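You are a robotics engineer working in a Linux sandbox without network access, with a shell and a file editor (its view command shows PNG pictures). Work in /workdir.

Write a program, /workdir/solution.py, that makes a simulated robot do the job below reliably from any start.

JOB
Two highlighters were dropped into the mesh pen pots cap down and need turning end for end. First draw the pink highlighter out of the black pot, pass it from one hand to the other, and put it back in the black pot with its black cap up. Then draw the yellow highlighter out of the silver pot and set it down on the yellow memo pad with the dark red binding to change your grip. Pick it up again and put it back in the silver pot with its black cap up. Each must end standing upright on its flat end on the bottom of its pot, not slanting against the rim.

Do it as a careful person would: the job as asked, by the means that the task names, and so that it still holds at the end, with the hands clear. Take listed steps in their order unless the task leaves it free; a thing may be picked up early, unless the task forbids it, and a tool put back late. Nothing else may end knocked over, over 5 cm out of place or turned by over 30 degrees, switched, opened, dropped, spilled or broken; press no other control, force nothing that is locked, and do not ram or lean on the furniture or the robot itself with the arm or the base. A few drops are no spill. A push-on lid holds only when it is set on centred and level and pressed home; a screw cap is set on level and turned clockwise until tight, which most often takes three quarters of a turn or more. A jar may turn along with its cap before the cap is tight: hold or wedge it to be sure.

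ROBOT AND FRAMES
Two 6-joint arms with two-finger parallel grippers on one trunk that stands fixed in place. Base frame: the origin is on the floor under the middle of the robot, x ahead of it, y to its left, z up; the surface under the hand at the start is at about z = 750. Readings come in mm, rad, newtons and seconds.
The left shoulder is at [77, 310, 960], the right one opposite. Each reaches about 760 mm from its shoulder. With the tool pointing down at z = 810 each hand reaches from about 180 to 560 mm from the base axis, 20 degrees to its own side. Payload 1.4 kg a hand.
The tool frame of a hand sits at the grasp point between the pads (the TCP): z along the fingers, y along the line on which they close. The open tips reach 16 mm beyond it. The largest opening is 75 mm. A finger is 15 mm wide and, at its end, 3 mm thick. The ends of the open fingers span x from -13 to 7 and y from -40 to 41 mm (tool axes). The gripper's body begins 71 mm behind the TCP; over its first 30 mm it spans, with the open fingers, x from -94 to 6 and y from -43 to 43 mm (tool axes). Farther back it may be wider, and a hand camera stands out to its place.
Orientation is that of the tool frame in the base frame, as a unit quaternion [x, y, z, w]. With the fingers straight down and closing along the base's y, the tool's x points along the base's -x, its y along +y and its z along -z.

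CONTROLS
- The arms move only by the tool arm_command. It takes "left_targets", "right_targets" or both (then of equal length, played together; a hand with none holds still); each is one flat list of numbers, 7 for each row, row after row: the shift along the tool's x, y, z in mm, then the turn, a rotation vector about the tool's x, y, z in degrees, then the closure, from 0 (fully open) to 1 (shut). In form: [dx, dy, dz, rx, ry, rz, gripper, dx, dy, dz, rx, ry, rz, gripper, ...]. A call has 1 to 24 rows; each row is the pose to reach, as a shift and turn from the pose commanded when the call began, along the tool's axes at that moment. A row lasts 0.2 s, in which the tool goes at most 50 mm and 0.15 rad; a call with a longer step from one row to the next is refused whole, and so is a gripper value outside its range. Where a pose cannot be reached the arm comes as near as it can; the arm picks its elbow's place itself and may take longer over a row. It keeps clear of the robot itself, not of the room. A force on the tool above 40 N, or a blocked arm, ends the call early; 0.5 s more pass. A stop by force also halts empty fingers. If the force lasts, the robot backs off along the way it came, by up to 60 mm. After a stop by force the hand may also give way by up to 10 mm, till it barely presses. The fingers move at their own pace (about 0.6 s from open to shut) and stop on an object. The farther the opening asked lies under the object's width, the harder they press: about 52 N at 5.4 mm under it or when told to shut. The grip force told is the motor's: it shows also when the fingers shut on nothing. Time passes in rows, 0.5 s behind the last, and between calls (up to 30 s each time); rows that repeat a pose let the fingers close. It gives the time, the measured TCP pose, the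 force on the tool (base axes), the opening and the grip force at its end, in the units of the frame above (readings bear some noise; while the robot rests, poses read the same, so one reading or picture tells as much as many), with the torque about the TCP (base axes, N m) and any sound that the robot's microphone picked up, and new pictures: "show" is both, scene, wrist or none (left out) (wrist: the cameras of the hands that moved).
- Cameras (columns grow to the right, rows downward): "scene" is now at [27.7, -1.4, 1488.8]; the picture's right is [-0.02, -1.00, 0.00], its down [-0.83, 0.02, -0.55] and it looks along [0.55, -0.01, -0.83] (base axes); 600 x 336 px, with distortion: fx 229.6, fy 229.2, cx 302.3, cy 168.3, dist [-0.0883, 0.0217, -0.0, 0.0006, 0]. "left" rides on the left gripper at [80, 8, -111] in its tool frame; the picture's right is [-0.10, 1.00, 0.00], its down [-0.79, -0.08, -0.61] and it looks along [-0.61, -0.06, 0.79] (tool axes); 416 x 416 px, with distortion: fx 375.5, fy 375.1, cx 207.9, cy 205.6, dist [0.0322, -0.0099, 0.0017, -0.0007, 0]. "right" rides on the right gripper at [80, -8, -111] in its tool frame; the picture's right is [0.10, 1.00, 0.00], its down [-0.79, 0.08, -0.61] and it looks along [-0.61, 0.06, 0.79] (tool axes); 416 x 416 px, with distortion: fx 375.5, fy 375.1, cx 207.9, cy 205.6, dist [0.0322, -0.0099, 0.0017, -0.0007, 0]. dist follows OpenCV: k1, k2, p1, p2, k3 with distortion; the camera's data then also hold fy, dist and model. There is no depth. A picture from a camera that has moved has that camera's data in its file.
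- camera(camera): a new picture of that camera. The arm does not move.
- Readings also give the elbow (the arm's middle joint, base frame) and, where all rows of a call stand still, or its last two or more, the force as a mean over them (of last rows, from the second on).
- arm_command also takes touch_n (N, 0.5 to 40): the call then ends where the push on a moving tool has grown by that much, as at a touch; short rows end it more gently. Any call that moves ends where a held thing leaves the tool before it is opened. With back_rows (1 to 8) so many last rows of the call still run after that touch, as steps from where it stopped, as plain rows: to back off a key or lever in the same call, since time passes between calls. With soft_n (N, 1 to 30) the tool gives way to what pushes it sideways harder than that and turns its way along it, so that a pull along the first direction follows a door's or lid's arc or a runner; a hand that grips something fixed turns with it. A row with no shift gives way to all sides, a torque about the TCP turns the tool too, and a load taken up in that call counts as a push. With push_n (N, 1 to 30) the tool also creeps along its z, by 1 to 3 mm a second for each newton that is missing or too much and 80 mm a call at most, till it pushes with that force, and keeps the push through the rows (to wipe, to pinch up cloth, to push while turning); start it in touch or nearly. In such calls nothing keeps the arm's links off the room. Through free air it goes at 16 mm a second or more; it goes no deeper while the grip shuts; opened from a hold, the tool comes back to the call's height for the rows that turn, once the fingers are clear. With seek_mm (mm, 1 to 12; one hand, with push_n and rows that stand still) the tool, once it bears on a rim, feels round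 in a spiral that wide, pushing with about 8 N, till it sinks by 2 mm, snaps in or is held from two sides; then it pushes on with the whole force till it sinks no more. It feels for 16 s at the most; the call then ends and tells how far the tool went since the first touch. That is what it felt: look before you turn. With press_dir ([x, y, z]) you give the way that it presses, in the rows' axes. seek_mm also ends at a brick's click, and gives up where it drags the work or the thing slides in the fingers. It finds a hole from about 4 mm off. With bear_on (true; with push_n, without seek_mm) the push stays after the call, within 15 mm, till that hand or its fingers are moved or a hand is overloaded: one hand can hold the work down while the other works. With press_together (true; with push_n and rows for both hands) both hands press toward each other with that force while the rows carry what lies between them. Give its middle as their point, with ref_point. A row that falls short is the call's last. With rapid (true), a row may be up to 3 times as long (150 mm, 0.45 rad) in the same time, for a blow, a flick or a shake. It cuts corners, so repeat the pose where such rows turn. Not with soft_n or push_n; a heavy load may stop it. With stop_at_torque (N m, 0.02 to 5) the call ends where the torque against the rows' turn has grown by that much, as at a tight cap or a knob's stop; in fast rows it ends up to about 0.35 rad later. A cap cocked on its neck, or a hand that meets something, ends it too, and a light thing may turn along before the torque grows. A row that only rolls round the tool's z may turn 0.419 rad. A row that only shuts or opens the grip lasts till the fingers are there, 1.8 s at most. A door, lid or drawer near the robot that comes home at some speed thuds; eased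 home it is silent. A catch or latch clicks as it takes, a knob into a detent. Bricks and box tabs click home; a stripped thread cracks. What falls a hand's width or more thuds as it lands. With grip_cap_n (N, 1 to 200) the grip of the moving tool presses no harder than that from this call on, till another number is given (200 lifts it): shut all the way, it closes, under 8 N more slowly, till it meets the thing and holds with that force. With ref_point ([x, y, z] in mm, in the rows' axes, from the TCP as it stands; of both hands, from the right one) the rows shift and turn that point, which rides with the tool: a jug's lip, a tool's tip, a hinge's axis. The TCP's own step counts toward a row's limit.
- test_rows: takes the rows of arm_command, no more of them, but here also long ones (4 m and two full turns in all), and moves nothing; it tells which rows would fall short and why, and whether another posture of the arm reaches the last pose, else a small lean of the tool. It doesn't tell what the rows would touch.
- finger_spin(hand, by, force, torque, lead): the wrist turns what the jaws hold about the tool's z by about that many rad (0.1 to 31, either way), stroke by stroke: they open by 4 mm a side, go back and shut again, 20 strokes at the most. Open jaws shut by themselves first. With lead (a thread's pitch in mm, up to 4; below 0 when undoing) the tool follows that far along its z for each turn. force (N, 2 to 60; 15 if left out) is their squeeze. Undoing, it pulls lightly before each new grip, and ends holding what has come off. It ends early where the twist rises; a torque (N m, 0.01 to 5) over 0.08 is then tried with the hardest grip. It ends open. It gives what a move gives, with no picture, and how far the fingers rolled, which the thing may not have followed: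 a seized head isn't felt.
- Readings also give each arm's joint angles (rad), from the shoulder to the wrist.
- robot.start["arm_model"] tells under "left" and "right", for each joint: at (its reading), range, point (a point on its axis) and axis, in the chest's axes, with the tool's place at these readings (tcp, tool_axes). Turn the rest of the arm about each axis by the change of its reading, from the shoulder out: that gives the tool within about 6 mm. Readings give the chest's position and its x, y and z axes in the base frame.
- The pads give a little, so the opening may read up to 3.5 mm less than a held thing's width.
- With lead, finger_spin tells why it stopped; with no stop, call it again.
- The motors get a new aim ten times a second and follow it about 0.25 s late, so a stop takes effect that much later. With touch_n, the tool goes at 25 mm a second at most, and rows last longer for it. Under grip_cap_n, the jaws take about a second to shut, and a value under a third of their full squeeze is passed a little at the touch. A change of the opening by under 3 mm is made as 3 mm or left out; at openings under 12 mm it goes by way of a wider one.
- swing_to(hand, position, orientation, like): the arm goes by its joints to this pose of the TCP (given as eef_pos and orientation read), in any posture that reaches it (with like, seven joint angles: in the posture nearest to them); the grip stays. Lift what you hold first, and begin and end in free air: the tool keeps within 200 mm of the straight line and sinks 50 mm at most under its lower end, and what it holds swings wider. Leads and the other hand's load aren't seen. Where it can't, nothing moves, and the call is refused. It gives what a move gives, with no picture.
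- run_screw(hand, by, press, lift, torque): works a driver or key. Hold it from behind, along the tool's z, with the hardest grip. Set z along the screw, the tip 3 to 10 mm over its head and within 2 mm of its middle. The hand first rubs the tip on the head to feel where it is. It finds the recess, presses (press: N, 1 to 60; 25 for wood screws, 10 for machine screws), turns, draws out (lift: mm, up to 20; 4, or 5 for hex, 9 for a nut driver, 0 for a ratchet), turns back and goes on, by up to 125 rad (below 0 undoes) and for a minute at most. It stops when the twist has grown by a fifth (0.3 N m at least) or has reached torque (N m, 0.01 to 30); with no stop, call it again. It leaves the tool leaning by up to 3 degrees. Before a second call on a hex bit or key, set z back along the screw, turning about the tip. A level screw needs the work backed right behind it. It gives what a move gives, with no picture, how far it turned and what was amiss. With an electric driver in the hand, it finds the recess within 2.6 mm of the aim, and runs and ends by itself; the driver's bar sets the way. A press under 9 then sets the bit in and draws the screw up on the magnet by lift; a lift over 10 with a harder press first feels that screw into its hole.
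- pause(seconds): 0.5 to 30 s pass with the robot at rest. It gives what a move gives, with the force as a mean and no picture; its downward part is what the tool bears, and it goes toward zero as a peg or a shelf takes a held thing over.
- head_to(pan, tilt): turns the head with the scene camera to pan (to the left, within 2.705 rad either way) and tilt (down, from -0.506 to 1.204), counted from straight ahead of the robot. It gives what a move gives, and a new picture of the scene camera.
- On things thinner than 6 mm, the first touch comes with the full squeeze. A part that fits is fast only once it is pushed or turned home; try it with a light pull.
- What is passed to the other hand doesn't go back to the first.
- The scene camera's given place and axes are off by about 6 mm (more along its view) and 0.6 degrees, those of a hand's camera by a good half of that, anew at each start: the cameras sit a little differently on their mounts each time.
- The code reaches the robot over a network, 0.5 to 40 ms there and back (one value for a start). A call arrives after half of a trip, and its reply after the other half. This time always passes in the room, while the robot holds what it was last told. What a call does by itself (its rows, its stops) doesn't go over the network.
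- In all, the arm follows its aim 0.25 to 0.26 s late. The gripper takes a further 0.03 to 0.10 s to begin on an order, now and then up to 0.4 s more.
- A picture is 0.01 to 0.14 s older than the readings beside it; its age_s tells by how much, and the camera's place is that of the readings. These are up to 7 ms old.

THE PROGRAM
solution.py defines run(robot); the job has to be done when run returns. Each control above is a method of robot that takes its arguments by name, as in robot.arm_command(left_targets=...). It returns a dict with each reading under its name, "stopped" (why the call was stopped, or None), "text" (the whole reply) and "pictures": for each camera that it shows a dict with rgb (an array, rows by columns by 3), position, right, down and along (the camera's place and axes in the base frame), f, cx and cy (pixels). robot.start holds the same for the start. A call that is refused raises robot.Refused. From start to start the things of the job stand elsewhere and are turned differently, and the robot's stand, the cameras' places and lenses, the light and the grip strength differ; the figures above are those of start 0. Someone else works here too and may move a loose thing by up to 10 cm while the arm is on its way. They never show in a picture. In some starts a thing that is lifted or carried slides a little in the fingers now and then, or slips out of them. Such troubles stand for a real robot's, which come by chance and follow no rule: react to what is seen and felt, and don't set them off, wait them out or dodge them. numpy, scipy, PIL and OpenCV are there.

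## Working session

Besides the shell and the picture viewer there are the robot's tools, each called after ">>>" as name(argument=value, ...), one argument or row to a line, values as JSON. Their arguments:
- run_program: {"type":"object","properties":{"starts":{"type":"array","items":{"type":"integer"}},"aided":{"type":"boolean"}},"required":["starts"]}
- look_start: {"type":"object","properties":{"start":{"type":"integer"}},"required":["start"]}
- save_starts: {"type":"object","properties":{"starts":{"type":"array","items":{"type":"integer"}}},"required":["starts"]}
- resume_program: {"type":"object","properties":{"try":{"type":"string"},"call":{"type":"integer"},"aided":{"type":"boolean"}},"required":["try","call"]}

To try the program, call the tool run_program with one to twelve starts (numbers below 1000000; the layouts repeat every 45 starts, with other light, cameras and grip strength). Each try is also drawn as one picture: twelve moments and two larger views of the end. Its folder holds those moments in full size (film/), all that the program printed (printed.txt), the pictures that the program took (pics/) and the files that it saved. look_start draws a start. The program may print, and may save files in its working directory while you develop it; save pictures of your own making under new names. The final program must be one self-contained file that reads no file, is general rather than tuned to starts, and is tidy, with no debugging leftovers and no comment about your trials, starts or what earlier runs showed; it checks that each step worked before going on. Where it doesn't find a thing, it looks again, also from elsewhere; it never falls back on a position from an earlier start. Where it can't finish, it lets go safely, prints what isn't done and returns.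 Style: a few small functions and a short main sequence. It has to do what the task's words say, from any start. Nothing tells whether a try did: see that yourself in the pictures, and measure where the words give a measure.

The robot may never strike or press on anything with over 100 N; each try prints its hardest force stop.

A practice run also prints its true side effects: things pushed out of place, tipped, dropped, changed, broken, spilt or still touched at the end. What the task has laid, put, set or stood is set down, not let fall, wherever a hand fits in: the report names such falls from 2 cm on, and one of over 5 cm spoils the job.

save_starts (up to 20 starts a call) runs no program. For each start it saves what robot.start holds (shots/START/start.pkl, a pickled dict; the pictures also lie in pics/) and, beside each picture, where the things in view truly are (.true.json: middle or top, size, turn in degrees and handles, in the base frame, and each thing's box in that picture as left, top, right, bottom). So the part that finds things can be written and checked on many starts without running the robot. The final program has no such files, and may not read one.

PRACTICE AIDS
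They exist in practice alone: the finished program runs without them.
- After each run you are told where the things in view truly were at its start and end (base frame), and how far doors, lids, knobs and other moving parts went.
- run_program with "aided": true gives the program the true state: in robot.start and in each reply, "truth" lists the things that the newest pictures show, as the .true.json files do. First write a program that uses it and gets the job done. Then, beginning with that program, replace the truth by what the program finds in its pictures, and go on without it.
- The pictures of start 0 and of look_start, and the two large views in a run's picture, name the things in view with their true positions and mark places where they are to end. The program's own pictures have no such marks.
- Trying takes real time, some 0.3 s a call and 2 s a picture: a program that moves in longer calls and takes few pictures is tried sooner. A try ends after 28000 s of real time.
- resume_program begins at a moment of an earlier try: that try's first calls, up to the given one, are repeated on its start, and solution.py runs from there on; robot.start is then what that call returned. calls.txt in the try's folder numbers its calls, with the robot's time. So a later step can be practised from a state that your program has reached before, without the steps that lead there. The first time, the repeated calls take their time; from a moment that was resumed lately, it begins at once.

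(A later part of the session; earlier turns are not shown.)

```bash
cd /workdir/dev; cat src/a_geometry.py src/b_vision.py
```

```text
"""Turn two highlighters end for end in their pen pots.

The hand cameras first calibrate both arms on the pad and the pots. Each highlighter is then
taken through its steps one at a time, and every step starts from what is seen and felt.
Lengths are in mm and angles in rad; poses are 4x4 matrices, or arrays of them, in the base frame.
"""
from contextlib import suppress
from itertools import islice

import cv2
import numpy as np
from scipy.spatial.distance import cdist
from scipy.spatial.transform import Rotation

X, Y, Z = np.eye(3)
DEG = np.pi / 180
TABLE = 750.0
PAD_HALF, PAD_TOP, BINDING = np.array([52.5, 74.0]), 8.0, 22.2  # the binding lies along +y
POT_FLOOR, POT_RIM, POT_WALL, POT_RADIUS = 4.0, 98.0, 38.0, 41.0
PEN_LENGTH, PEN_BARREL, PEN_RADIUS = 128.5, 92.5, 7.5  # z runs from the flat end to the cap
POT_OF = {"pink": "black pot", "yellow": "silver pot"}


class Setback(Exception):
    """A step did not work."""


# ---------------------------------------------------------------- geometry

def norm(v):
    return np.linalg.norm(v, axis=-1)


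def unit(v):
    return v / np.maximum(norm(v), 1e-9)[..., None]


def along(amount, axis):
    return np.asarray(amount, float)[..., None] * axis


def circle(n):
    angle = np.arange(n) * 2 * np.pi / n
    return along(np.cos(angle), X) + along(np.sin(angle), Y)


def grid(*axes):
    return np.stack(np.meshgrid(*axes, indexing="ij"), -1).reshape(-1, len(axes)).astype(float)


def rigid(shift=(0, 0, 0), turn=(0, 0, 0)):
    """Poses from shifts and rotation vectors."""
    shift, turn = np.broadcast_arrays(shift, turn)
    pose = np.zeros(shift.shape[:-1] + (4, 4))
    rotation = Rotation.from_rotvec(np.array(turn, float).reshape(-1, 3)).as_matrix()
    pose[..., :3, :3] = rotation.reshape(shift.shape[:-1] + (3, 3))
    pose[..., :3, 3], pose[..., 3, 3] = shift, 1
    return pose


def spins(n):
    return rigid(turn=along(np.arange(n) * 2 * np.pi / n, Z))


def frame(origin, z, near_x=(0.8, 0.6, 0.01)):
    """Poses from an origin and a z axis, with x as near as it can be to near_x."""
    origin, z, near_x = np.broadcast_arrays(origin, unit(z), near_x)
    y = unit(np.cross(z, near_x))
    pose = rigid(origin)
    pose[..., :3, :3] = np.stack([np.cross(y, z), y, z], -1)
    return pose


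def inverse(pose):
    return np.linalg.inv(pose)


def apply(pose, points):
    return points @ pose[..., :3, :3].swapaxes(-1, -2) + pose[..., None, :3, 3]


def between(a, b):
    """Shift and rotation vector that lead from a to b, in the axes of a."""
    step = inverse(a) @ b
    return np.concatenate([step[..., :3, 3], Rotation.from_matrix(step[..., :3, :3]).as_rotvec()], -1)


def pen_point(pen, distance=PEN_LENGTH / 2):
    return pen[..., :3, 3] + distance * pen[..., :3, 2]


def minimise(misfit, x, sigma, outlier, steps=3):
    """Gauss-Newton with a Cauchy loss, and a Gaussian prior around zero."""
    for _ in range(steps):
        r = misfit(x)
        jacobian = np.stack([misfit(x + dx) - r for dx in np.diag(sigma * 1e-3)], 1) * 1e3
        weighted = jacobian.T / (1 + (r / outlier) ** 2)
        x = x - sigma * np.linalg.solve(weighted @ jacobian + np.eye(len(x)), weighted @ r + x / sigma)
    return x



# ---------------------------------------------------------------- vision

WOOD = np.float32([100, 78, 42])
# For each surface: a feature of (r, g, b) that rises across its edge, from outside to inside.
EDGE = {
    "pink": lambda r, g, b: np.clip(np.minimum(r - g, 0.3 * r + 0.7 * b - g), 0, 60),
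    "yellow": lambda r, g, b: np.clip(g - 1.4 * b - 0.2 * r, 0, 60) + np.clip(g - 0.62 * r - 0.38 * b, 0, 25),
    "dark": lambda r, g, b: -np.maximum(r, g).clip(None, 90),
    "pad": lambda r, g, b: g / 2,
    "black pot": lambda r, g, b: -np.clip(np.maximum(r - b, 0.8 * (g - 110)), -25, 90),
    "silver pot": lambda r, g, b: -np.clip(r - b, -25, 90),
}
# For each surface: margins by which (r, g, b), as shares of their sum s, pass for its colour.
COLOUR = {
    "pink": lambda r, g, b, s: [(r - g - 0.07) / 0.05, (b - g - 0.04) / 0.03, (s - 70) / 40],
    "yellow": lambda r, g, b, s: [(g - 0.62 * r - 0.38 * b - 0.07) / 0.06, (1.3 * r - g) / 0.03, (s - 100) / 40],
    "dark": lambda r, g, b, s: [(150 - s) / 50],
    "pad": lambda r, g, b, s: [(0.29 - b) / 0.02, (b - 0.16) / 0.02, (g - 0.9 * r) / 0.02, (s - 260) / 50],
    "binding": lambda r, g, b, s: [(r - g - 0.08) / 0.04, (b - 0.8 * g) / 0.03],
    "black pot": lambda r, g, b, s: [(b - 0.26) / 0.05, (230 - s) / 60],
    "silver pot": lambda r, g, b, s: [(b - 0.27) / 0.05, (s - 180) / 50, (640 - s) / 60],
}
STAR = unit(grid(*[[-1, 0, 1]] * 3))


def camera_pose(picture):
    return frame(picture["position"], np.array(picture["along"], float), picture["right"])


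def wood_colours(rgb):
    """A sample of the pixels that show the desk: the reddest of the brown and yellow ones."""
    pixels = cv2.blur(rgb, (5, 5))[::6, ::6].reshape(-1, 3) + np.float32(1)
    r, g, b = pixels.T
    warm = pixels[(r > 1.4 * b) & (g > 1.25 * b) & (r > 25)]
    redness = warm[:, 0] / warm[:, 1]
    return warm[redness > 0.9 * np.percentile(np.r_[redness, 1], 80)]


class Camera:
    """Balances the colours of one camera's pictures on the wood that it has seen so far."""

    def __init__(self):
        self.wood, self.views = WOOD[None], []

    def view(self, picture, pose):
        self.wood = np.r_[self.wood, wood_colours(picture["rgb"])]
        self.views.append(View(picture, pose, picture["rgb"] * (WOOD / np.median(self.wood, 0))))
        return self.views[-1]


class View:
    """A colour-balanced image, with its lens and the pose that it was taken from."""

    def __init__(self, lens, pose, image):
        self.lens, self.pose, self.image = lens, pose, image.astype(np.float32)
        self.hidden = np.zeros(image.shape[:2], np.uint8)

    def project(self, points):
        local = (points - self.pose[:3, 3]) @ self.pose[:3, :3]
        depth = np.maximum(local[..., 2], 1)
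        x, y = local[..., 0] / depth, local[..., 1] / depth
        k1, k2, p1, p2, k3 = self.lens["dist"]
        rr = np.minimum(x * x + y * y, 3)
        k = 1 + rr * (k1 + rr * (k2 + rr * k3))
        u = x * k + 2 * p1 * x * y + p2 * (rr + 2 * x * x)
        v = y * k + 2 * p2 * x * y + p1 * (rr + 2 * y * y)
        return np.stack([self.lens["f"] * u + self.lens["cx"], self.lens["fy"] * v + self.lens["cy"]], -1)

    def hide(self, centres, radii):
        """Mark the hull of these spheres as covered."""
        points = (centres[:, None] + radii[:, None, None] * STAR).reshape(-1, 3)
        points = points[(points - self.pose[:3, 3]) @ self.pose[:3, 2] > 20]
        if len(points):
            cv2.fillConvexPoly(self.hidden, cv2.convexHull(self.project(points).round().astype(np.int32)), 1)

    def read(self, plane, pixels):
        """Values at the pixels; NaN outside the picture and where it is covered."""
        plane = np.where(self.hidden, np.float32(np.nan), plane)
        parts = np.array_split(pixels.astype(np.float32), len(pixels) // 30000 + 1)
        return np.vstack([cv2.remap(plane, part, None, cv2.INTER_LINEAR, borderValue=np.nan) for part in parts])

    def likeness(self, colour, points):
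        """How well the colour at the points fits, from -1 to 1; NaN where they are not seen."""
        soft = cv2.GaussianBlur(self.image, (0, 0), self.lens["f"] / 300)
        total = soft.sum(-1) + 1
        margin = np.min(COLOUR[colour](*cv2.split(soft / total[..., None]), total), 0)
        return self.read(cv2.GaussianBlur(margin.clip(-1, 1), (0, 0), 1), self.project(points))

    def edges(self, surface, points, outward, reach):
        """The strongest edge within reach of each outline point: pixel, normal and weight."""
        pixel = self.project(points)
        tangent = unit(self.project(points + 0.5 * unit(np.cross(outward, points - self.pose[:3, 3]))) - pixel)
        normal = tangent[:, ::-1] * [1, -1]
        normal *= np.sign(np.sum((self.project(points + 0.5 * outward) - pixel) * normal, 1))[:, None]
        steps = np.arange(-reach - 1, reach + 1.1, 0.5)
        plane = cv2.GaussianBlur(EDGE[surface](*cv2.split(self.image)), (0, 0), 0.7)
        line = pixel[:, None] + steps[:, None] * normal[:, None]
        profile = np.mean([self.read(plane, line + k * tangent[:, None]) for k in range(-2, 3)], 0)
        drop, steps = np.nan_to_num(profile[:, :-2] - profile[:, 2:]), steps[1:-1]
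        best = np.argmax(drop * np.exp(-0.5 * (steps / reach) ** 2), 1).clip(1, len(steps) - 2)
        a, b, c = (drop[np.arange(len(best)), best + k] for k in (-1, 0, 1))
        offset = steps[best] + np.clip(0.25 * (a - c) / np.minimum(a - 2 * b + c, -1e-6), -0.5, 0.5)
        return pixel + offset[:, None] * normal, normal, np.clip((b - 2) / 8, 0, 1)


# Outlines are lists of (points, outward directions) in a thing's axes, as seen from an eye.

def silhouette(points, tangent, outward, eye):
    normal = unit(np.cross(tangent, points - eye))
    return points, normal * np.sign(np.sum(normal * outward, -1))[:, None]


def band(eye, radius, height, half_width, half_height, n, sense=1):
    radial = circle(n)
    points, normal = silhouette(radius * radial + height * Z, np.cross(Z, radial), sense * radial, eye)
    across = np.tanh(4 * np.sum(normal * radial, 1))[:, None] * radial
    return points + half_width * across + along(half_height * np.tanh(4 * normal[:, 2]), Z), normal


def flanks(eye, radius, heights):
    angles = np.arctan2(eye[1], eye[0]) + np.arccos(radius / max(norm(eye[:2]), radius)) * np.array([-1, 1])
    sides = along(np.cos(angles), X) + along(np.sin(angles), Y)
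    return [(radius * side + along(heights, Z), np.tile(side, (len(heights), 1))) for side in sides]


def pen_end(eye, height, sense, facing):
    """The near (facing 1) or far (facing -1) half of a circle round the pen."""
    radial = apply(frame((0, 0, 0), Z, facing * eye), circle(24)[np.arange(-4, 5)])
    return silhouette(PEN_RADIUS * radial + height * Z, np.cross(Z, radial), sense * Z, eye)


def pot_outline(eye):
    return [band(eye, 39.4, 92.6, 1.65, 3.15, 60), band(eye, 39.4, 92.6, 1.65, 3.15, 40, -1),
            band(eye, 40.0, 4.2, 1.3, 4.2, 60)] + flanks(eye, 39.7, np.linspace(15, 82, 10))


def pad_outline(eye):
    corners = np.c_[[[1, 1], [-1, 1], [-1, -1], [1, -1]] * PAD_HALF, [PAD_TOP] * 4]
    corners[:2, 1] -= BINDING
    return [silhouette(np.linspace(a, b, 22)[1:-1], b - a, np.cross(b - a, Z), eye)
            for a, b in zip(corners, np.roll(corners, -1, 0))]


def barrel_outline(eye):
    return flanks(eye, PEN_RADIUS, np.linspace(3, PEN_BARREL - 3, 22)) + [
        pen_end(eye, 0, -1, np.sign(eye[2])), pen_end(eye, PEN_BARREL, 1, 1)]


def cap_outline(eye):
    return flanks(eye, PEN_RADIUS, np.linspace(PEN_BARREL + 3, PEN_LENGTH - 5, 7))


def finger_outline(eye):
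    lines = (([6.2, 40.5, 13], [6.2, 43, -2], Y), ([-5.8, 37.5, 12], [-22.8, 37.5, -5], -Y),
             ([6.2, 38.3, 14], [6.2, 39.7, 14], Z))
    return [silhouette(np.linspace(a, b, 10) * mirror, np.subtract(b, a) * mirror, outward * mirror, eye)
            for a, b, outward in lines for mirror in ([1, 1, 1], [1, -1, 1])]


OUTLINES = {"pad": {"pad": pad_outline}, "fingers": {"dark": finger_outline},
            **{pot: {pot: pot_outline} for pot in POT_OF.values()},
            **{pen: {pen: barrel_outline, "dark": cap_outline} for pen in POT_OF}}


def trace(view, name, pose, reach):
    """A thing's outline points, with the pixel, normal and weight of the edge found near each."""
    parts = []
    for surface, outline in OUTLINES[name].items():
        points, outward = map(np.vstack, zip(*outline((inverse(pose) @ view.pose)[:3, 3])))
        parts.append((points, *view.edges(surface, apply(pose, points), outward @ pose[:3, :3].T, reach)))
    return [np.concatenate(column) for column in zip(*parts)]


def fit(views, name, pose, axes, shift, turn, reaches=(8, 5, 3, 2, 2)):
    """Move a pose until its outline lies on the edges; also gives the share of it that then does.

    It shifts and turns in the given axes by about the given amounts. The result holds for the
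    first view: the others may be a little out of place, and edges may look a little wide.
    """
    sigma = np.r_[shift * np.ones(3), turn * np.ones(3), np.tile([1.5, 1.5, 1.5, 0.15], len(views))]
    sigma[6:9] = 1e-3
    x, local = np.zeros(len(sigma)), inverse(axes) @ pose

    def seen(x, k):
        return rigid(x[6 + 4 * k:9 + 4 * k]) @ axes @ rigid(x[:3], x[3:6]) @ local

    def gaps(x):
        return np.concatenate([np.sum((views[k].project(apply(seen(x, k), points)) - pixel) * normal, 1) + x[9 + 4 * k]
                               for k, (points, pixel, normal, _) in enumerate(traces)])

    for reach in reaches:
        traces = [trace(view, name, seen(x, k), reach) for k, view in enumerate(views)]
        weight = np.concatenate([entry[-1] for entry in traces])
        x = minimise(lambda x: weight * gaps(x), x, sigma, reach / 4)
    return seen(x, 0), np.mean(weight * (abs(gaps(x)) < 1))


def probes(name):
    """Points in a thing's axes, each set with a colour and how much it counts for or against.

    The x axis of a round thing faces the camera.
    """
    if name in POT_OF:
        barrel = np.linspace(4, 88, 12)
        return [(name, grid([0], [-3.5, 0, 3.5], barrel), 0.5), (name, grid([0], [-12, 12], barrel[::2]), -0.35),
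                (name, along([-12, 104], Z), -0.15), ("dark", along([102, 112, 122], Z), 0.1)]
    if name == "pad":
        around = np.r_[grid([-62, 62], [-60, -10, 40], [0]), grid([-40, 0, 40], [-84, 62], [0])]
        return [("pad", grid([-44, 0, 44], [-66, -10, 44], [PAD_TOP]), 0.35), ("pad", around, -0.45),
                ("binding", grid([-42, 0, 42], [63], [PAD_TOP]), 0.2)]
    half = circle(24)[np.arange(-6, 7)]
    around = np.r_[49 * half, -49 * half + 96 * Z, grid([0], [-49, 49], [25, 50, 75])]
    return [(name, 39.4 * circle(32) + 92.6 * Z, 0.25), (name, np.r_[34 * circle(12), 18 * circle(6)] + 4 * Z, 0.25),
            (name, around, -0.5)]


def scores(views, name, poses):
    """How well the colours in the views fit each pose: 1 at best, 0 for an even surface."""
    total = 0
    for view in views:
        origins = poses[:, :3, 3]
        facing = poses if name == "pad" else frame(origins, poses[:, :3, 2], view.pose[:3, 3] - origins)
        for colour, points, weight in probes(name):
            total = total + weight * np.nan_to_num(view.likeness(colour, apply(facing, points))).mean(1)
    return total / len(views)


def showing(view, colour, points, radius=0):
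    """The points that show this colour around them, 400 at most."""
    likeness = np.nan_to_num(view.likeness(colour, points[:, None] + radius * circle(8))).mean(1)
    points = points[likeness > max(0.5 * likeness.max(), 0)]
    return points[::len(points) // 400 + 1]
```

```bash
cd /workdir/dev; cat src/c_arms.py src/d_desk.py
```

```text
# ---------------------------------------------------------------- arms

LOW = np.array([-2.583, -1.535, 0.49, -1.535, 0.2, -2.059])
HIGH = np.array([3.019, 2.059, 2.8, 1.535, 2.94, 2.059])
FRICTION = np.array([0.11, 0.38, 0.22, 0.15, 0.25, 0.19]) * DEG  # how far each joint trails its aim
# Spread of an arm's errors: joint offsets, wrist sag, base shift, base tilt, camera turn.
ERRORS = np.r_[np.array([0.8, 1.1, 1.1, 2.2, 2.2, 2.4, 0.7]) * DEG, 4, 4, 2, [0.7 * DEG] * 2, [0.35 * DEG] * 3]
FLANGE = frame([166.3, 0, -44], X, -Z)
WIDE, AJAR, SHUT = 75.0, 40.0, 0.0  # openings of the fingers
STANDOFF = 75.0  # how far from a grip the hand begins and ends its straight way
# Spheres that fill a finger (x, z, radius) and the rest of the hand (x, y, z, radius).
FINGER = np.array([[4.5, 14.3, 1.7], [-1.5, 14.3, 1.7], [4.5, 8, 2.3], [-7.5, 8, 2.3], [4, 1, 3], [-13, 1, 3],
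                   [3, -10, 4.5], [-23, -10, 4.5], [1, -22, 7], [-35, -22, 7], [-2, -38, 11], [-28, -38, 11],
                   [-54, -38, 11], [-5, -54, 14], [-35, -54, 14], [-62, -54, 14], [-82, -54, 12]])
PALM = np.r_[grid([-74, -44, -14], [-24, 24], [-80], [30]), grid([-44], [0], [-115, -145, -170], [40])]
STALK = np.array([[15, 0, -140, 18], [42, 0, -140, 18], [68, 0, -138, 18], [88, 0, -120, 32]])
WRIST = np.array([[0, 0, 0, 48], [45, 0, 0, 48], [74, 0, 75, 45]])
FOREARM, UPPER_ARM = grid([60, 120, 180], [0], [55], [50]), grid([0], [0], [130, 200, 264], [55])
LIGHT = np.array([1, 0, 0, 1, 1, 1])  # the joints that bear little weight; the others move in jerks
MM_AND_DEGREES = np.repeat([1, 1 / DEG], 3)


def links(side, q):
    """Poses of the shoulder, the elbow, the wrist and the tool at these joint angles."""
    a, b, c, d, e, f = np.moveaxis(q, -1, 0)
    shoulder = rigid([60, 300 * side, 960], along(-side * a, Z)) @ rigid(20 * X, along(b, Y))
    elbow = shoulder @ rigid(264 * Z, along(c - np.pi / 2, Y))
    wrist = elbow @ rigid([245, 0, 60], along(d, Y))
    hand = wrist @ rigid(74 * X, along(side * (e - np.pi / 2), Z)) @ rigid(turn=along(-side * f, X))
    return shoulder, elbow, wrist, hand @ FLANGE


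def joints_for(side, tool):
    """Joint angles for tool poses; the elbow comes out straight where they are too far."""
    hand = tool @ inverse(FLANGE)
    x, y, z = np.moveaxis(hand[..., :3, 3] - [60, 300 * side, 960], -1, 0)
    yaw = np.arctan2(y, x)
    m = rigid(turn=along(-yaw, Z)) @ hand
    pitch, swing = np.arctan2(-m[..., 2, 0], m[..., 0, 0]), np.arcsin(m[..., 1, 0].clip(-1, 1))
    out, up = np.hypot(x, y) - 20 - 74 * np.cos(pitch), z + 74 * np.sin(pitch)
    upper, fore = 264, np.hypot(245, 60)
    bend = np.arccos(np.clip((out ** 2 + up ** 2 - upper ** 2 - fore ** 2) / (2 * upper * fore), -1, 1))
    b = np.arctan2(out, up) - np.arctan2(fore * np.sin(bend), upper + fore * np.cos(bend))
    c = bend + np.arctan2(60, 245)
    return np.stack([-side * yaw, b, c, pitch - b - c + np.pi / 2, np.pi / 2 + side * swing,
                     side * np.arctan2(m[..., 1, 2], m[..., 1, 1])], -1)


def fingers(opening):
    """For each finger: spheres (x, y, z, radius) that fill it, in the tool's axes."""
    x, z, radius = FINGER.T
    return [np.c_[x, sign * (opening / 2 + radius), z, radius] for sign in (-1, 1)]


def slack(q):
    return np.minimum(q - LOW, HIGH - q)


class Arm:
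    """One arm. Its q are joint readings; its poses are true ones, after the errors found so far."""

    def __init__(self, robot, name, side):
        self.robot, self.name, self.side, self.camera = robot, name, side, Camera()
        self.errors, self.opening = np.zeros(len(ERRORS)), WIDE
        self.held = None  # the pose of a held pen, in the tool's axes
        self.claims = []  # postures that the other arm has to leave room for
        self.shunned = []  # postures in which something went wrong
        self.retreat = None  # the pose in free air that the hand goes straight to from a tight place
        self.read(robot.start)
        self.aim, self.lead, self.trim = self.q, np.zeros(6), np.zeros(6)
        self.mount = inverse(self.pose()) @ camera_pose(robot.start["pictures"][name])

    def read(self, reply):
        self.q, self.gap = np.delete(reply[self.name + "_joint angles"], 2), reply[self.name + "_finger_gap"]

    def way_home(self, points):
        """The level way from the points to the axis of the shoulder."""
        return ([60, 300 * self.side, 0] - points) * [1, 1, 0]

    def base(self):
        pivot = rigid([60, 300 * self.side, 920])
        return pivot @ rigid(self.errors[7:10], [*self.errors[10:12], 0]) @ inverse(pivot)

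    def offsets(self, q):
        return self.errors[:6] + along(self.errors[6] * np.sin(q[..., 1:4].sum(-1)), np.eye(6)[3])

    def frames(self, q):
        return self.base() @ np.array(links(self.side, q + self.offsets(q)))

    def pose(self, q=None):
        return self.frames(self.q if q is None else q)[-1]

    def eye(self, q):
        return self.pose(q) @ rigid(turn=self.errors[12:]) @ self.mount

    def solve(self, tool):
        q = joints_for(self.side, inverse(self.base()) @ tool)
        return q - self.offsets(q - self.errors[:6])

    def parts(self, q, opening):
        """The arm as groups of spheres (centres, radii), the two fingers first."""
        shoulder, elbow, wrist, tool = self.frames(q)
        groups = [(tool, spheres) for spheres in (*fingers(opening), PALM, STALK)]
        groups += [(wrist, WRIST), (elbow, FOREARM), (shoulder, UPPER_ARM)]
        return [(apply(pose, spheres[:, :3]), spheres[:, 3]) for pose, spheres in groups]

    def spheres(self, q, opening, held=None):
        parts = self.parts(q, opening)
        if held is not None:
            parts.append((apply(self.pose(q) @ held, along(np.linspace(4, PEN_LENGTH - 4, 9), Z)), np.full(9, 9.0)))
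        return np.concatenate([centres for centres, _ in parts], -2), np.concatenate([radii for _, radii in parts])

    def self_room(self, q):
        """How far the hand stays from the chest and from its own shoulder and upper arm."""
        shoulder, _, _, tool = self.frames(q)
        hand = np.r_[PALM, STALK, [[0, 0, 0, 30], [-44, 0, -220, 48]]]
        centres = apply(tool, hand[:, :3])
        local = apply(inverse(shoulder), centres)
        from_arm = norm(local - along(local[..., 2].clip(-100, 264), Z)) - 70
        return (np.minimum(from_arm, norm((abs(centres[..., :2]) - [120, 170]).clip(0))) - hand[:, 3]).min(-1)

    def call(self, control, aims, **options):
        rows = between(links(self.side, self.aim)[-1], links(self.side, np.array(aims))[-1]) * MM_AND_DEGREES
        for before, turn in zip(rows[:, 3:], rows[1:, 3:]):
            turn -= 360 * unit(turn) * (turn @ before < -1e4)  # carry on past half a turn
        rows = np.c_[rows, np.full(len(rows), 1 - self.opening / WIDE)]
        try:
            return control(**{self.name + "_targets": rows.ravel().tolist()}, **options)
        except self.robot.Refused as why:
            raise Setback(f"the {self.name} arm refused a move: {why}") from why

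    def allows(self, path):
        return "fall short" not in self.call(self.robot.test_rows, path[::-2][::-1])["text"]

    def send(self, aims, show="none"):
        """One move of the arm; it raises a setback after a stop, a short row or a slip."""
        reply = self.call(self.robot.arm_command, aims, show=show)
        self.read(reply)
        self.aim = aims[-1]
        short = "out of reach" in reply["text"] or abs(self.aim - self.q).max() > 10 * DEG
        trouble = reply["stopped"] or short and "it fell short"
        if trouble:
            self.aim, self.trim = self.q, np.zeros(6)
        if self.held is not None and self.gap < PEN_RADIUS:
            self.held, trouble = None, "the pen slipped out"
        if trouble:
            raise Setback(f"{self.name} arm: {trouble}")
        return reply

    def follow(self, path, pace):
        """Go through finely spaced postures, leading the friction, by about pace mm a row."""
        aims = [self.aim]
        for q, step in zip(path, np.diff(np.vstack([self.q, path]), axis=0)):
            self.lead = np.clip(self.lead + 8 * step, -FRICTION, FRICTION)
            aims.append(q + self.lead + self.trim)
        tools = links(self.side, np.array(aims))[-1]
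        steps = between(tools[:-1], tools[1:])
        effort = np.max([norm(steps[:, :3]) / pace, norm(steps[:, 3:]) / 0.14, abs(np.diff(aims, axis=0)).max(1) / 0.15], 0)
        effort = np.r_[0, np.cumsum(effort + 1e-6)]
        marks = np.r_[np.linspace(0, effort[-1], int(effort[-1]) + 2)[1:], effort[-1]]
        rows = np.stack([np.interp(marks, effort, joint) for joint in np.transpose(aims)], 1)
        for part in np.array_split(rows, len(rows) // 22 + 1):
            self.send(part)

    def glide(self, tool, pace=20, tolerance=3.0):
        """Go straight to a pose, then make up for what the soft joints leave undone."""
        start = self.pose()
        steps = np.linspace(0, between(start, tool), 30)[1:]
        path = self.solve(start @ rigid(steps[:, :3], steps[:, 3:]))
        if slack(path[-1]).min() < -0.02 or abs(np.diff(path, axis=0)).max() > 0.1:
            raise Setback(f"the {self.name} hand cannot go straight there")
        self.follow(path, pace)
        for _ in range(6):
            miss = between(self.pose(), tool) * MM_AND_DEGREES
            if norm(miss) < tolerance:
                break
            jacobian = (between(self.pose(), self.pose(self.q + np.diag(LIGHT) / 1e3)) * MM_AND_DEGREES).T * 1e3
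            step = np.linalg.pinv(jacobian, 1e-6) @ miss
            if norm(miss - jacobian @ step) > 0.85 * tolerance:
                step = 0.7 * (path[-1] - self.q)
                self.trim = self.trim + 0.8 * step
            before, self.lead = self.lead, np.clip(self.lead + 3 * step, -FRICTION, FRICTION)
            self.send(self.aim + along([0.5, 1, 1], 0.8 * step + self.lead - before))

    def withdraw(self):
        if self.retreat is not None:
            tool, self.retreat = self.retreat, None
            self.glide(tool, tolerance=10)

    def grip(self, opening):
        self.opening = opening
        self.send([self.aim] * 2)

    def let_go(self, *openings):
        """Open by these stages, and back off along the fingers."""
        self.held, self.claims, self.retreat = None, [], self.pose() @ rigid(-STANDOFF * Z)
        for opening in openings:
            self.grip(opening)
        self.withdraw()


# ---------------------------------------------------------------- the desk, and ways across it

FAR = 5000
# Boxes (low corner, high corner) that the arms stay out of: the desk's sides and back, the trunk.
KEEP_OUT = np.array([[[-FAR, 400, 0], [FAR, FAR, 930]], [[-FAR, 540, 0], [FAR, FAR, FAR]],
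                     [[250, -FAR, 0], [FAR, -470, 1100]], [[720, -FAR, 0], [FAR, FAR, 1000]],
                     [[-FAR, -170, 0], [70, 170, FAR]]])
RANDOM = np.random.default_rng(0)


def distance_to(name, pose, points):
    local = (points - pose[:3, 3]) @ pose[:3, :3]
    if name == "pad":
        return norm((abs(local) - [*PAD_HALF, PAD_TOP]).clip(0))
    radius, half = (PEN_RADIUS, PEN_LENGTH / 2) if name in POT_OF else (POT_RADIUS, POT_RIM / 2)
    return np.hypot((norm(local[..., :2]) - radius).clip(0), (abs(local[..., 2] - half) - half).clip(0))


def distance_to_spheres(centres, radii, points):
    parts = np.array_split(points.reshape(-1, 3), points.size // 30000 + 1)
    return np.concatenate([(cdist(part, centres) - radii).min(1) for part in parts]).reshape(points.shape[:-1])


def cheapest(cost, what):
    """The index of the lowest cost."""
    if not np.isfinite(cost).any():
        raise Setback(f"there is no way to {what}")
    return np.unravel_index(np.argmin(cost), np.shape(cost))


class Desk:
    """The two arms, and what is known of the things before them."""

    def __init__(self, robot):
        self.robot, self.camera = robot, Camera()
        self.arms = left, right = Arm(robot, "left", 1), Arm(robot, "right", -1)
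        left.other, right.other = right, left
        self.floor = TABLE + 125  # the arms stay this high until they are calibrated
        self.things = {}  # poses of the pad, the pots and the pens that no hand holds
        self.sightings = []  # (name, arm, its joints, the thing's pose in its camera's axes)
        self.homes = {}  # where a pot belongs that has been carried nearer
        self.takers = {}  # the arm that a pen has been passed to
        self.just_laid = False  # whether a pen has just been laid down
        self.laid = False  # whether the yellow pen has rested on the pad

    def distances(self, points, other):
        """From the points to the desk, the zones, each thing and, if one is given, the other arm."""
        yield points[..., 2] - self.floor
        for low, high in KEEP_OUT:
            yield norm(np.maximum(low - points, points - high).clip(0))
        for name, pose in self.things.items():
            yield distance_to(name, pose, points)
        for q in [other.q] + other.claims if other else []:
            yield distance_to_spheres(*other.spheres(q, other.gap, other.held), points) - 15

    def room(self, arm, q, opening, held=None, other=None):
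        centres, radii = arm.spheres(q, opening, held)
        return np.array([arm.self_room(q)] + [(distance - radii).min(-1) for distance in self.distances(centres, other)])

    def rate(self, arm, tools, opening=AJAR, margin=0, other=None):
        """The cost of tool poses: it rises near joint limits and obstacles, and is infinite beyond."""
        q, cost = arm.solve(tools), np.full(tools.shape[:-2], np.inf)
        within = slack(q).min(-1) > 0.06
        if within.any():
            room = self.room(arm, q[within], opening, None, other) - margin
            strain = np.exp(-slack(q[within]) / 0.2).sum(-1) + np.exp(-room.clip(0) / 5).sum(0)
            strain += sum(6 * np.exp(-(norm(q[within] - posture) / 0.2) ** 2) for posture in arm.shunned)
            cost[within] = np.where(room.min(0) > 0, strain, np.inf)
        return cost

    def rate_visits(self, arm, tools, lift, opening=AJAR):
        """The cost of reaching tool poses along the fingers, and of lifting from there."""
        cost = np.zeros(tools.shape[:-2])
        for stops in (tools, tools @ rigid(-20 * Z), tools @ rigid(-STANDOFF * Z), rigid(lift) @ tools):
            possible = np.isfinite(cost)
            cost[possible] += self.rate(arm, stops[possible], opening)
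        return cost

    def routes(self, arm, goal):
        """Clear ways to a posture: first the direct one, then wider and wider detours."""
        def room(q):
            return self.room(arm, q, max(arm.opening, arm.gap), arm.held, arm.other)

        ends = room(np.array([arm.q, goal]))
        for count, spread in [(1, 0)] + [(40, spread) for spread in np.geomspace(0.12, 0.9, 12)]:
            corners = np.tile(np.linspace(arm.q, goal, 4), (count, 1, 1))
            corners[:, 1:3] += spread * (RANDOM.normal(size=(count, 1, 6)) + 0.5 * RANDOM.normal(size=(count, 2, 6)))
            corners[:, 1:3] = corners[:, 1:3].clip(LOW + 0.03, HIGH - 0.03)
            paths = np.concatenate([np.linspace(corners[:, k], corners[:, k + 1], 12, axis=1) for k in range(3)], 1)
            gone = np.cumsum(norm(np.diff(arm.pose(paths)[..., :3, 3], axis=1, prepend=arm.pose()[:3, 3] + 0 * paths[:, :1, :3])), 1)
            need = np.minimum(ends[:, :1, None] - 2 + 0.15 * gone, ends[:, 1:, None] - 2 + 0.15 * (gone[:, -1:] - gone))
            clear = (room(paths) > need.clip(None, 25)).all((0, 2))
            if clear.any():
                yield paths[clear][norm(np.diff(paths[clear], axis=1)).sum(1).argmin()]

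    def travel(self, arm, tool):
        goal = arm.solve(tool)
        path = next(filter(arm.allows, self.routes(arm, goal)), None)
        if path is None:
            arm.shunned.append(goal)
            raise Setback(f"the {arm.name} arm finds no clear way")
        arm.trim = np.zeros(6)
        arm.follow(path, 45)

    def park(self, arm):
        tool = frame([320, 380 * arm.side, 1040], np.array([0.3, 0, -1]), -X)
        if abs(arm.solve(tool) - arm.q).max() > 0.15:
            self.travel(arm, tool)

    def calibrate(self):
        """Find the arms' errors with which everything sighted stands level on the desk, and still."""
        names, arms, q, seen = (np.array(column) for column in zip(*self.sightings))
        pairs = [pair for name in set(names) for pair in zip(*[np.flatnonzero(names == name)[k:] for k in (0, 1)])]
        before, after = np.array(pairs, int).reshape(-1, 2).T
        pad = names == "pad"

        def sighted(errors):
            for arm, own in zip(self.arms, errors.reshape(2, -1)):
                arm.errors = own
            return np.where((arms == self.arms[0])[:, None, None], *[arm.eye(q) for arm in self.arms]) @ seen

        def misfit(errors):
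            poses = sighted(errors)
            moved = poses[after] - poses[before]
            tilt = poses[:, :2, 2] / np.where(pad, 0.25 * DEG, 0.6 * DEG)[:, None]
            turned = moved[pad[after], :2, 0] / (0.25 * DEG)
            return np.r_[tilt.ravel(), poses[:, 2, 3] - TABLE, moved[:, :2, 3].ravel(), turned.ravel()]

        errors = np.concatenate([arm.errors for arm in self.arms])
        for outlier in (8, 4, 2):
            errors = minimise(misfit, errors, np.tile(ERRORS, 2), outlier)
        for name, pose in zip(names, sighted(errors)):
            self.things[name] = frame([*pose[:2, 3], TABLE], Z, pose[:3, 0])
```

```bash
cd /workdir/dev; cat src/e_looking.py
```

```text
# ---------------------------------------------------------------- looking

DESK = grid(np.arange(170, 740, 5), np.arange(-440, 440, 5), [TABLE])
FLIP = rigid(PEN_LENGTH * Z, np.pi * X)
CLOSE_UP = (18, 12, 8, 5, 3, 2, 2)  # how many pixels to search for edges, step by step, in near views
BOX = grid([-1, 1], [-1, 1], [0, 1])
EXTENT = {"pad": BOX * [*PAD_HALF, PAD_TOP], **{pot: BOX * [36, 36, POT_RIM] for pot in POT_OF.values()},
          **{pen: BOX * [22, 22, PEN_LENGTH] for pen in POT_OF}}


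def hide_arm(view, arm, within, margin):
    for centres, radii in arm.parts(arm.q, arm.gap):
        near = norm(centres - view.pose[:3, 3]) < within
        view.hide(centres[near], radii[near] + margin)


def snapshot(arm, target):
    """A view by a hand's camera, less what the arms cover of things as near as the target."""
    picture = arm.send([arm.aim], "wrist")["pictures"][arm.name]
    view = arm.camera.view(picture, arm.eye(arm.q))
    for centres, radii in arm.parts(arm.q, max(arm.gap, 2 * PEN_RADIUS + 2))[:3]:
        view.hide(centres, radii)
    hide_arm(view, arm.other, norm(target - view.pose[:3, 3]), 2)
    return view


def look_at(desk, arm, points, nearest=200, shun=lambda toward, q: 0):
    """Move a hand's camera to where it sees the points past its fingers, and take a view."""
    count, target = 4000, points.mean(0)
    rise, bearing = RANDOM.uniform(0.4, 1.4, count), RANDOM.uniform(0, 2 * np.pi, count)
    toward = np.c_[np.cos(rise) * np.cos(bearing), np.cos(rise) * np.sin(bearing), np.sin(rise)]
    distance = nearest + RANDOM.exponential(100, count)
    eyes = frame(target + along(distance, toward), -toward, RANDOM.normal(size=(count, 3)))
    eyes = eyes @ rigid(turn=along(RANDOM.uniform(-0.3, -0.05, count), X))
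    local = apply(inverse(eyes), points)
    across, down = abs(local[..., 0] / local[..., 2]), local[..., 1] / local[..., 2]
    framed = (across < 0.48) & (down > -0.48) & ((down < -0.13) | (across < 0.22) & (down < 0.3))
    rays = np.linspace(target + 80 * toward, eyes[:, :3, 3], 8)
    blocked = np.min(list(desk.distances(rays, arm.other))[1:], (0, 1)) < 12
    tools = eyes @ inverse(arm.mount)
    q = arm.solve(tools)
    arm.opening = WIDE
    cost = desk.rate(arm, tools, WIDE, 30, arm.other) + 8 * (1 - framed.mean(1)) + 6 * blocked
    cost += distance / 120 + 6 * (0.7 - toward[:, 2]).clip(0) + 0.3 * norm(q - arm.q) + shun(toward, q)
    desk.travel(arm, tools[cheapest(cost, "get a view")])
    return snapshot(arm, target)


def potted(desk, name, pen):
    return distance_to(POT_OF[name], desk.things[POT_OF[name]], pen_point(pen)) == 0


def lying(desk, middles, axes):
    """Poses of a pen that lies on the pad or the desk."""
    on_pad = distance_to("pad", desk.things["pad"], middles * [1, 1, 0] + TABLE * Z) == 0
    middles, axes = middles * [1, 1, 0] + along(TABLE + PEN_RADIUS + PAD_TOP * on_pad, Z), unit(axes * [1, 1, 0])
    return frame(middles - PEN_LENGTH / 2 * axes, axes, Z)


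def at_rest(desk, name, pen):
    """A measured pose, set down on what the pen evidently rests on."""
    flat, axis = lying(desk, pen_point(pen), pen[:3, 2]), pen[:3, 2]
    if abs(axis[2]) < 2 * DEG and abs(pen_point(flat - pen)[2]) < 4:
        return flat
    lowest = pen_point(pen)[2] - PEN_LENGTH / 2 * abs(axis[2]) - 0.8 * PEN_RADIUS * norm(axis[:2])
    lift = TABLE + POT_FLOOR - lowest if potted(desk, name, pen) else 0
    return frame(pen[:3, 3] + np.clip(lift, -6, 6) * Z, axis, Z + X / 1e3)


def places(desk, name, view, near=DESK):
    """Poses in which a thing may rest: on these points of the desk or, for a pen, in its pot."""
    if name == "pad":
        middles = showing(view, name, near + PAD_TOP * Z, 38) - PAD_TOP * Z
        return (rigid(middles)[:, None] @ spins(36)).reshape(-1, 4, 4)
    if name not in POT_OF:
        return rigid(near)
    axes = circle(48)
    middles = showing(view, name, near + 12 * Z)[:, None] + (PEN_LENGTH - PEN_BARREL) / 2 * axes
    feet = grid(*[np.linspace(-27, 27, 9)] * 2, [POT_FLOOR + 2])
    feet = feet[norm(feet[:, :2]) < 29][:, None]
    leaning, upright = frame(feet, 28.5 * axes + POT_RIM * Z - feet), rigid(feet - 2 * Z)
    potted = desk.things[POT_OF[name]] @ np.concatenate([leaning, upright], 1).reshape(-1, 4, 4)
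    return np.r_[potted, potted @ FLIP, lying(desk, middles, axes).reshape(-1, 4, 4)]


def matches(views, name, poses, least):
    """The poses that fit the colours in the views well enough: the best first, and no two alike."""
    score = scores(views, name, poses) if len(poses) else np.zeros(1)
    ends = apply(poses, along([0, PEN_LENGTH], Z))
    while score.max() > least:
        best = score.argmax()
        yield poses[best]
        score[norm(ends - ends[best]).max(1) < 12] = 0


def best_match(views, name, poses, least):
    return next(matches(views, name, poses, least), None)


def around(point, radius):
    return DESK[norm((DESK - point)[:, :2]) < radius]


def sight(desk, arm, view, name):
    """Measure the pad or a pot in a hand's view, and calibrate the arms anew with it."""
    pose = best_match([view], name, places(desk, name, view, around(desk.things[name][:3, 3], 140)), 0.3)
    if pose is None:
        return False
    pose, share = fit([view], name, pose, pose, 15, 4 * DEG, (14, 10, 7, 5, 3, 2, 2))
    if share < 0.4:
        return False
    desk.sightings.append((name, arm, arm.q, inverse(view.pose) @ pose))
    desk.calibrate()
    view.pose = arm.eye(arm.q)
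    return True


def inspect(desk, arm, name):
    """Measure the pad or a pot from a posture unlike those before."""
    before = [q for _, looker, q, _ in desk.sightings if looker is arm] or [arm.q + 9]
    view = look_at(desk, arm, apply(desk.things[name], EXTENT[name]), 280,
                   lambda toward, q: 6 * np.exp(-cdist(q, before).min(1)))
    return sight(desk, arm, view, name)


def inspect_pen(desk, arm, name):
    """Measure a pen that rests somewhere, and what it rests on, from two sides."""
    def shun(toward, q):
        axis = pen[:3, 2]
        twins = sum((unit(np.cross(toward, axis)) @ unit(np.cross(view.pose[:3, 3] - pen_point(pen), axis))) ** 2 for view in views)
        return 6 * np.clip(twins, 0.4, 1) + 3 * (toward @ axis) ** 2

    views, pot = [], POT_OF[name]
    for _ in range(2):
        pen = desk.things[name]
        inside = potted(desk, name, pen)
        points = np.r_[apply(pen, EXTENT[name]), apply(desk.things[pot], EXTENT[pot])[:8 * inside]]
        views.insert(0, look_at(desk, arm, points, 220, shun))
        if inside and not sight(desk, arm, views[0], pot):
            return False
        starts = islice(matches(views, name, places(desk, name, views[0], around(pen_point(pen), 160)), 0.25), 6)
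        fits = [fit(views, name, start, rigid(pen_point(start)), np.array([4, 4, 0.5]), 4 * DEG) for start in starts]
        if not fits:
            return False
        desk.things[name] = pen = max(fits, key=lambda result: result[1])[0]
    pen, share = fit(views, name, at_rest(desk, name, pen), rigid(pen_point(pen)), np.array([3, 3, 0.5]), 4 * DEG)
    desk.things[name] = at_rest(desk, name, pen)
    return share > 0.4


def head_view(desk, pan, tilt):
    for arm in desk.arms:
        desk.park(arm)
    picture = desk.robot.head_to(pan=pan, tilt=tilt)["pictures"]["scene"]
    view = desk.camera.view(picture, camera_pose(picture))
    for arm in desk.arms:
        hide_arm(view, arm, FAR, 12)
    return view


def wide_views(desk):
    """Views of the whole desk: by the head, then by the hands that are free."""
    for pan, tilt in ((0.1, 1.0), (0.5, 0.85), (-0.3, 1.15)):
        yield head_view(desk, pan, tilt)
    for spot in grid([330, 540], [-220, 20, 260], [TABLE]):
        yield look_at(desk, free_arm(desk, spot), spot + BOX * [110, 110, 0], 330)


def free_arm(desk, point):
    """The nearer of the empty hands, with the other one out of its way."""
    arm = min(desk.arms, key=lambda arm: (arm.held is not None, -arm.side * point[1]))
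    desk.park(arm.other)
    return arm


def locate(desk, name):
    """Measure a thing where it was last, or else search the desk for it."""
    def confirmed():
        arm = free_arm(desk, desk.things[name][:3, 3])
        return inspect_pen(desk, arm, name) if name in POT_OF else inspect(desk, arm, name)

    if name in desk.things and confirmed():
        return
    for view in wide_views(desk):
        if name in POT_OF:
            guess(desk, view, POT_OF[name])
        if guess(desk, view, name) and confirmed():
            return
    raise Setback(f"no sign of: {name}")


def guess(desk, view, name):
    pose = best_match([view], name, places(desk, name, view), 0.25 if name in POT_OF else 0.5)
    if pose is not None and (name not in desk.things or name in POT_OF or norm((desk.things[name] - pose)[:3, 3]) > 30):
        desk.things[name] = pose
    return pose is not None


def watch_resting(view, name, pen, pinch):
    """Correct the pose of a resting pen, across the line of sight of the hand that reaches for it."""
    sight_line = frame(pinch, pinch - view.pose[:3, 3], pen[:3, 2])
    shifts = grid(np.linspace(-6, 6, 5), np.linspace(-10, 10, 21), [0])
    poses = rigid(shifts @ sight_line[:3, :3].T) @ pen
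    score = scores([view], name, poses) - 0.005 * norm(shifts)
    seen, share = fit([view], name, poses[score.argmax()], sight_line, np.array([3, 2, 0.3]), 0.3 * DEG, CLOSE_UP)
    by_width, _ = fit([view], name, seen, sight_line, np.array([3, 2, 40]), 0.3 * DEG, CLOSE_UP[1:])
    if score.max() < 0.08 or pen_point(seen - by_width) @ sight_line[:3, 2] > 14:
        raise Setback(f"the {name} pen is not where it was")
    return seen if share > 0.08 else pen


def watch_held(holder, name, lookers):
    """The pose of a held pen, as the first of these hands sees it."""
    views = [snapshot(arm, pen_point(holder.pose() @ holder.held)) for arm in lookers]
    centred = frame(holder.held[:3, 3] * [1, 0, 1], holder.held[:3, 2] * [1, 0, 1], holder.held[:3, 0])
    pen, grip = holder.pose() @ centred, holder.pose() @ rigid(8 * Z)
    changes = grid(np.linspace(-50, 50, 41) * DEG, np.linspace(-24, 24, 17), [-3, 0, 3])
    poses = grip @ rigid(along(changes[:, 2], Y), along(changes[:, 0], Y)) @ inverse(grip) @ pen @ rigid(along(changes[:, 1], Z))
    slid = poses[np.argmax(scores(views, name, poses) - abs(changes) @ [0.1, 0.002, 0.005])]
    fits = [fit(views, name, start, grip, np.array([3, 1, 3]), np.array([0.5, 3, 0.5]) * DEG, CLOSE_UP) for start in (pen, slid)]
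    pen, share = fits[int(fits[1][1] > fits[0][1] + 0.06)]
    if share < 0.12:
        raise Setback(f"the {name} pen does not show in the hand")
    held = inverse(holder.pose()) @ pen
    holder.held = frame(held[:3, 3], held[:3, 2], np.cross(Y, held[:3, 2]))
    return pen


def find_camera(arm, pictures):
    """Correct the place of a hand's camera by where the open fingers show in its pictures."""
    view = View(pictures[0].lens, arm.mount, np.mean([view.image for view in pictures], 0))
    fingers, share = fit([view], "fingers", np.eye(4), np.eye(4), 4, 0.3 * DEG, (24, 16, 10, 6, 3, 2, 2))
    if share > 0.5:
        arm.mount = inverse(fingers) @ arm.mount


def survey(desk):
    """Find everything roughly, then calibrate each arm by looking at it from several postures."""
    for view in wide_views(desk):
        if all([name in desk.things or guess(desk, view, name) for name in ("pad", *POT_OF.values())]):
            break
    else:
        raise Setback("the pad and the pots were not all found")
    for name in POT_OF:
        desk.things[name] = desk.things[POT_OF[name]] @ rigid(POT_FLOOR * Z)
        guess(desk, view, name)
    for arm in desk.arms:
        taken = sum(looker is arm for _, looker, _, _ in desk.sightings)
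        for name in ("pad", "pad", "silver pot", "pad", "black pot", "pad")[min(taken, 5):]:
            desk.park(arm.other)
            if not (inspect(desk, arm, name) or inspect(desk, arm, name)):
                locate(desk, name)
        find_camera(arm, arm.camera.views)
        desk.calibrate()
    desk.floor = TABLE
    return True
```

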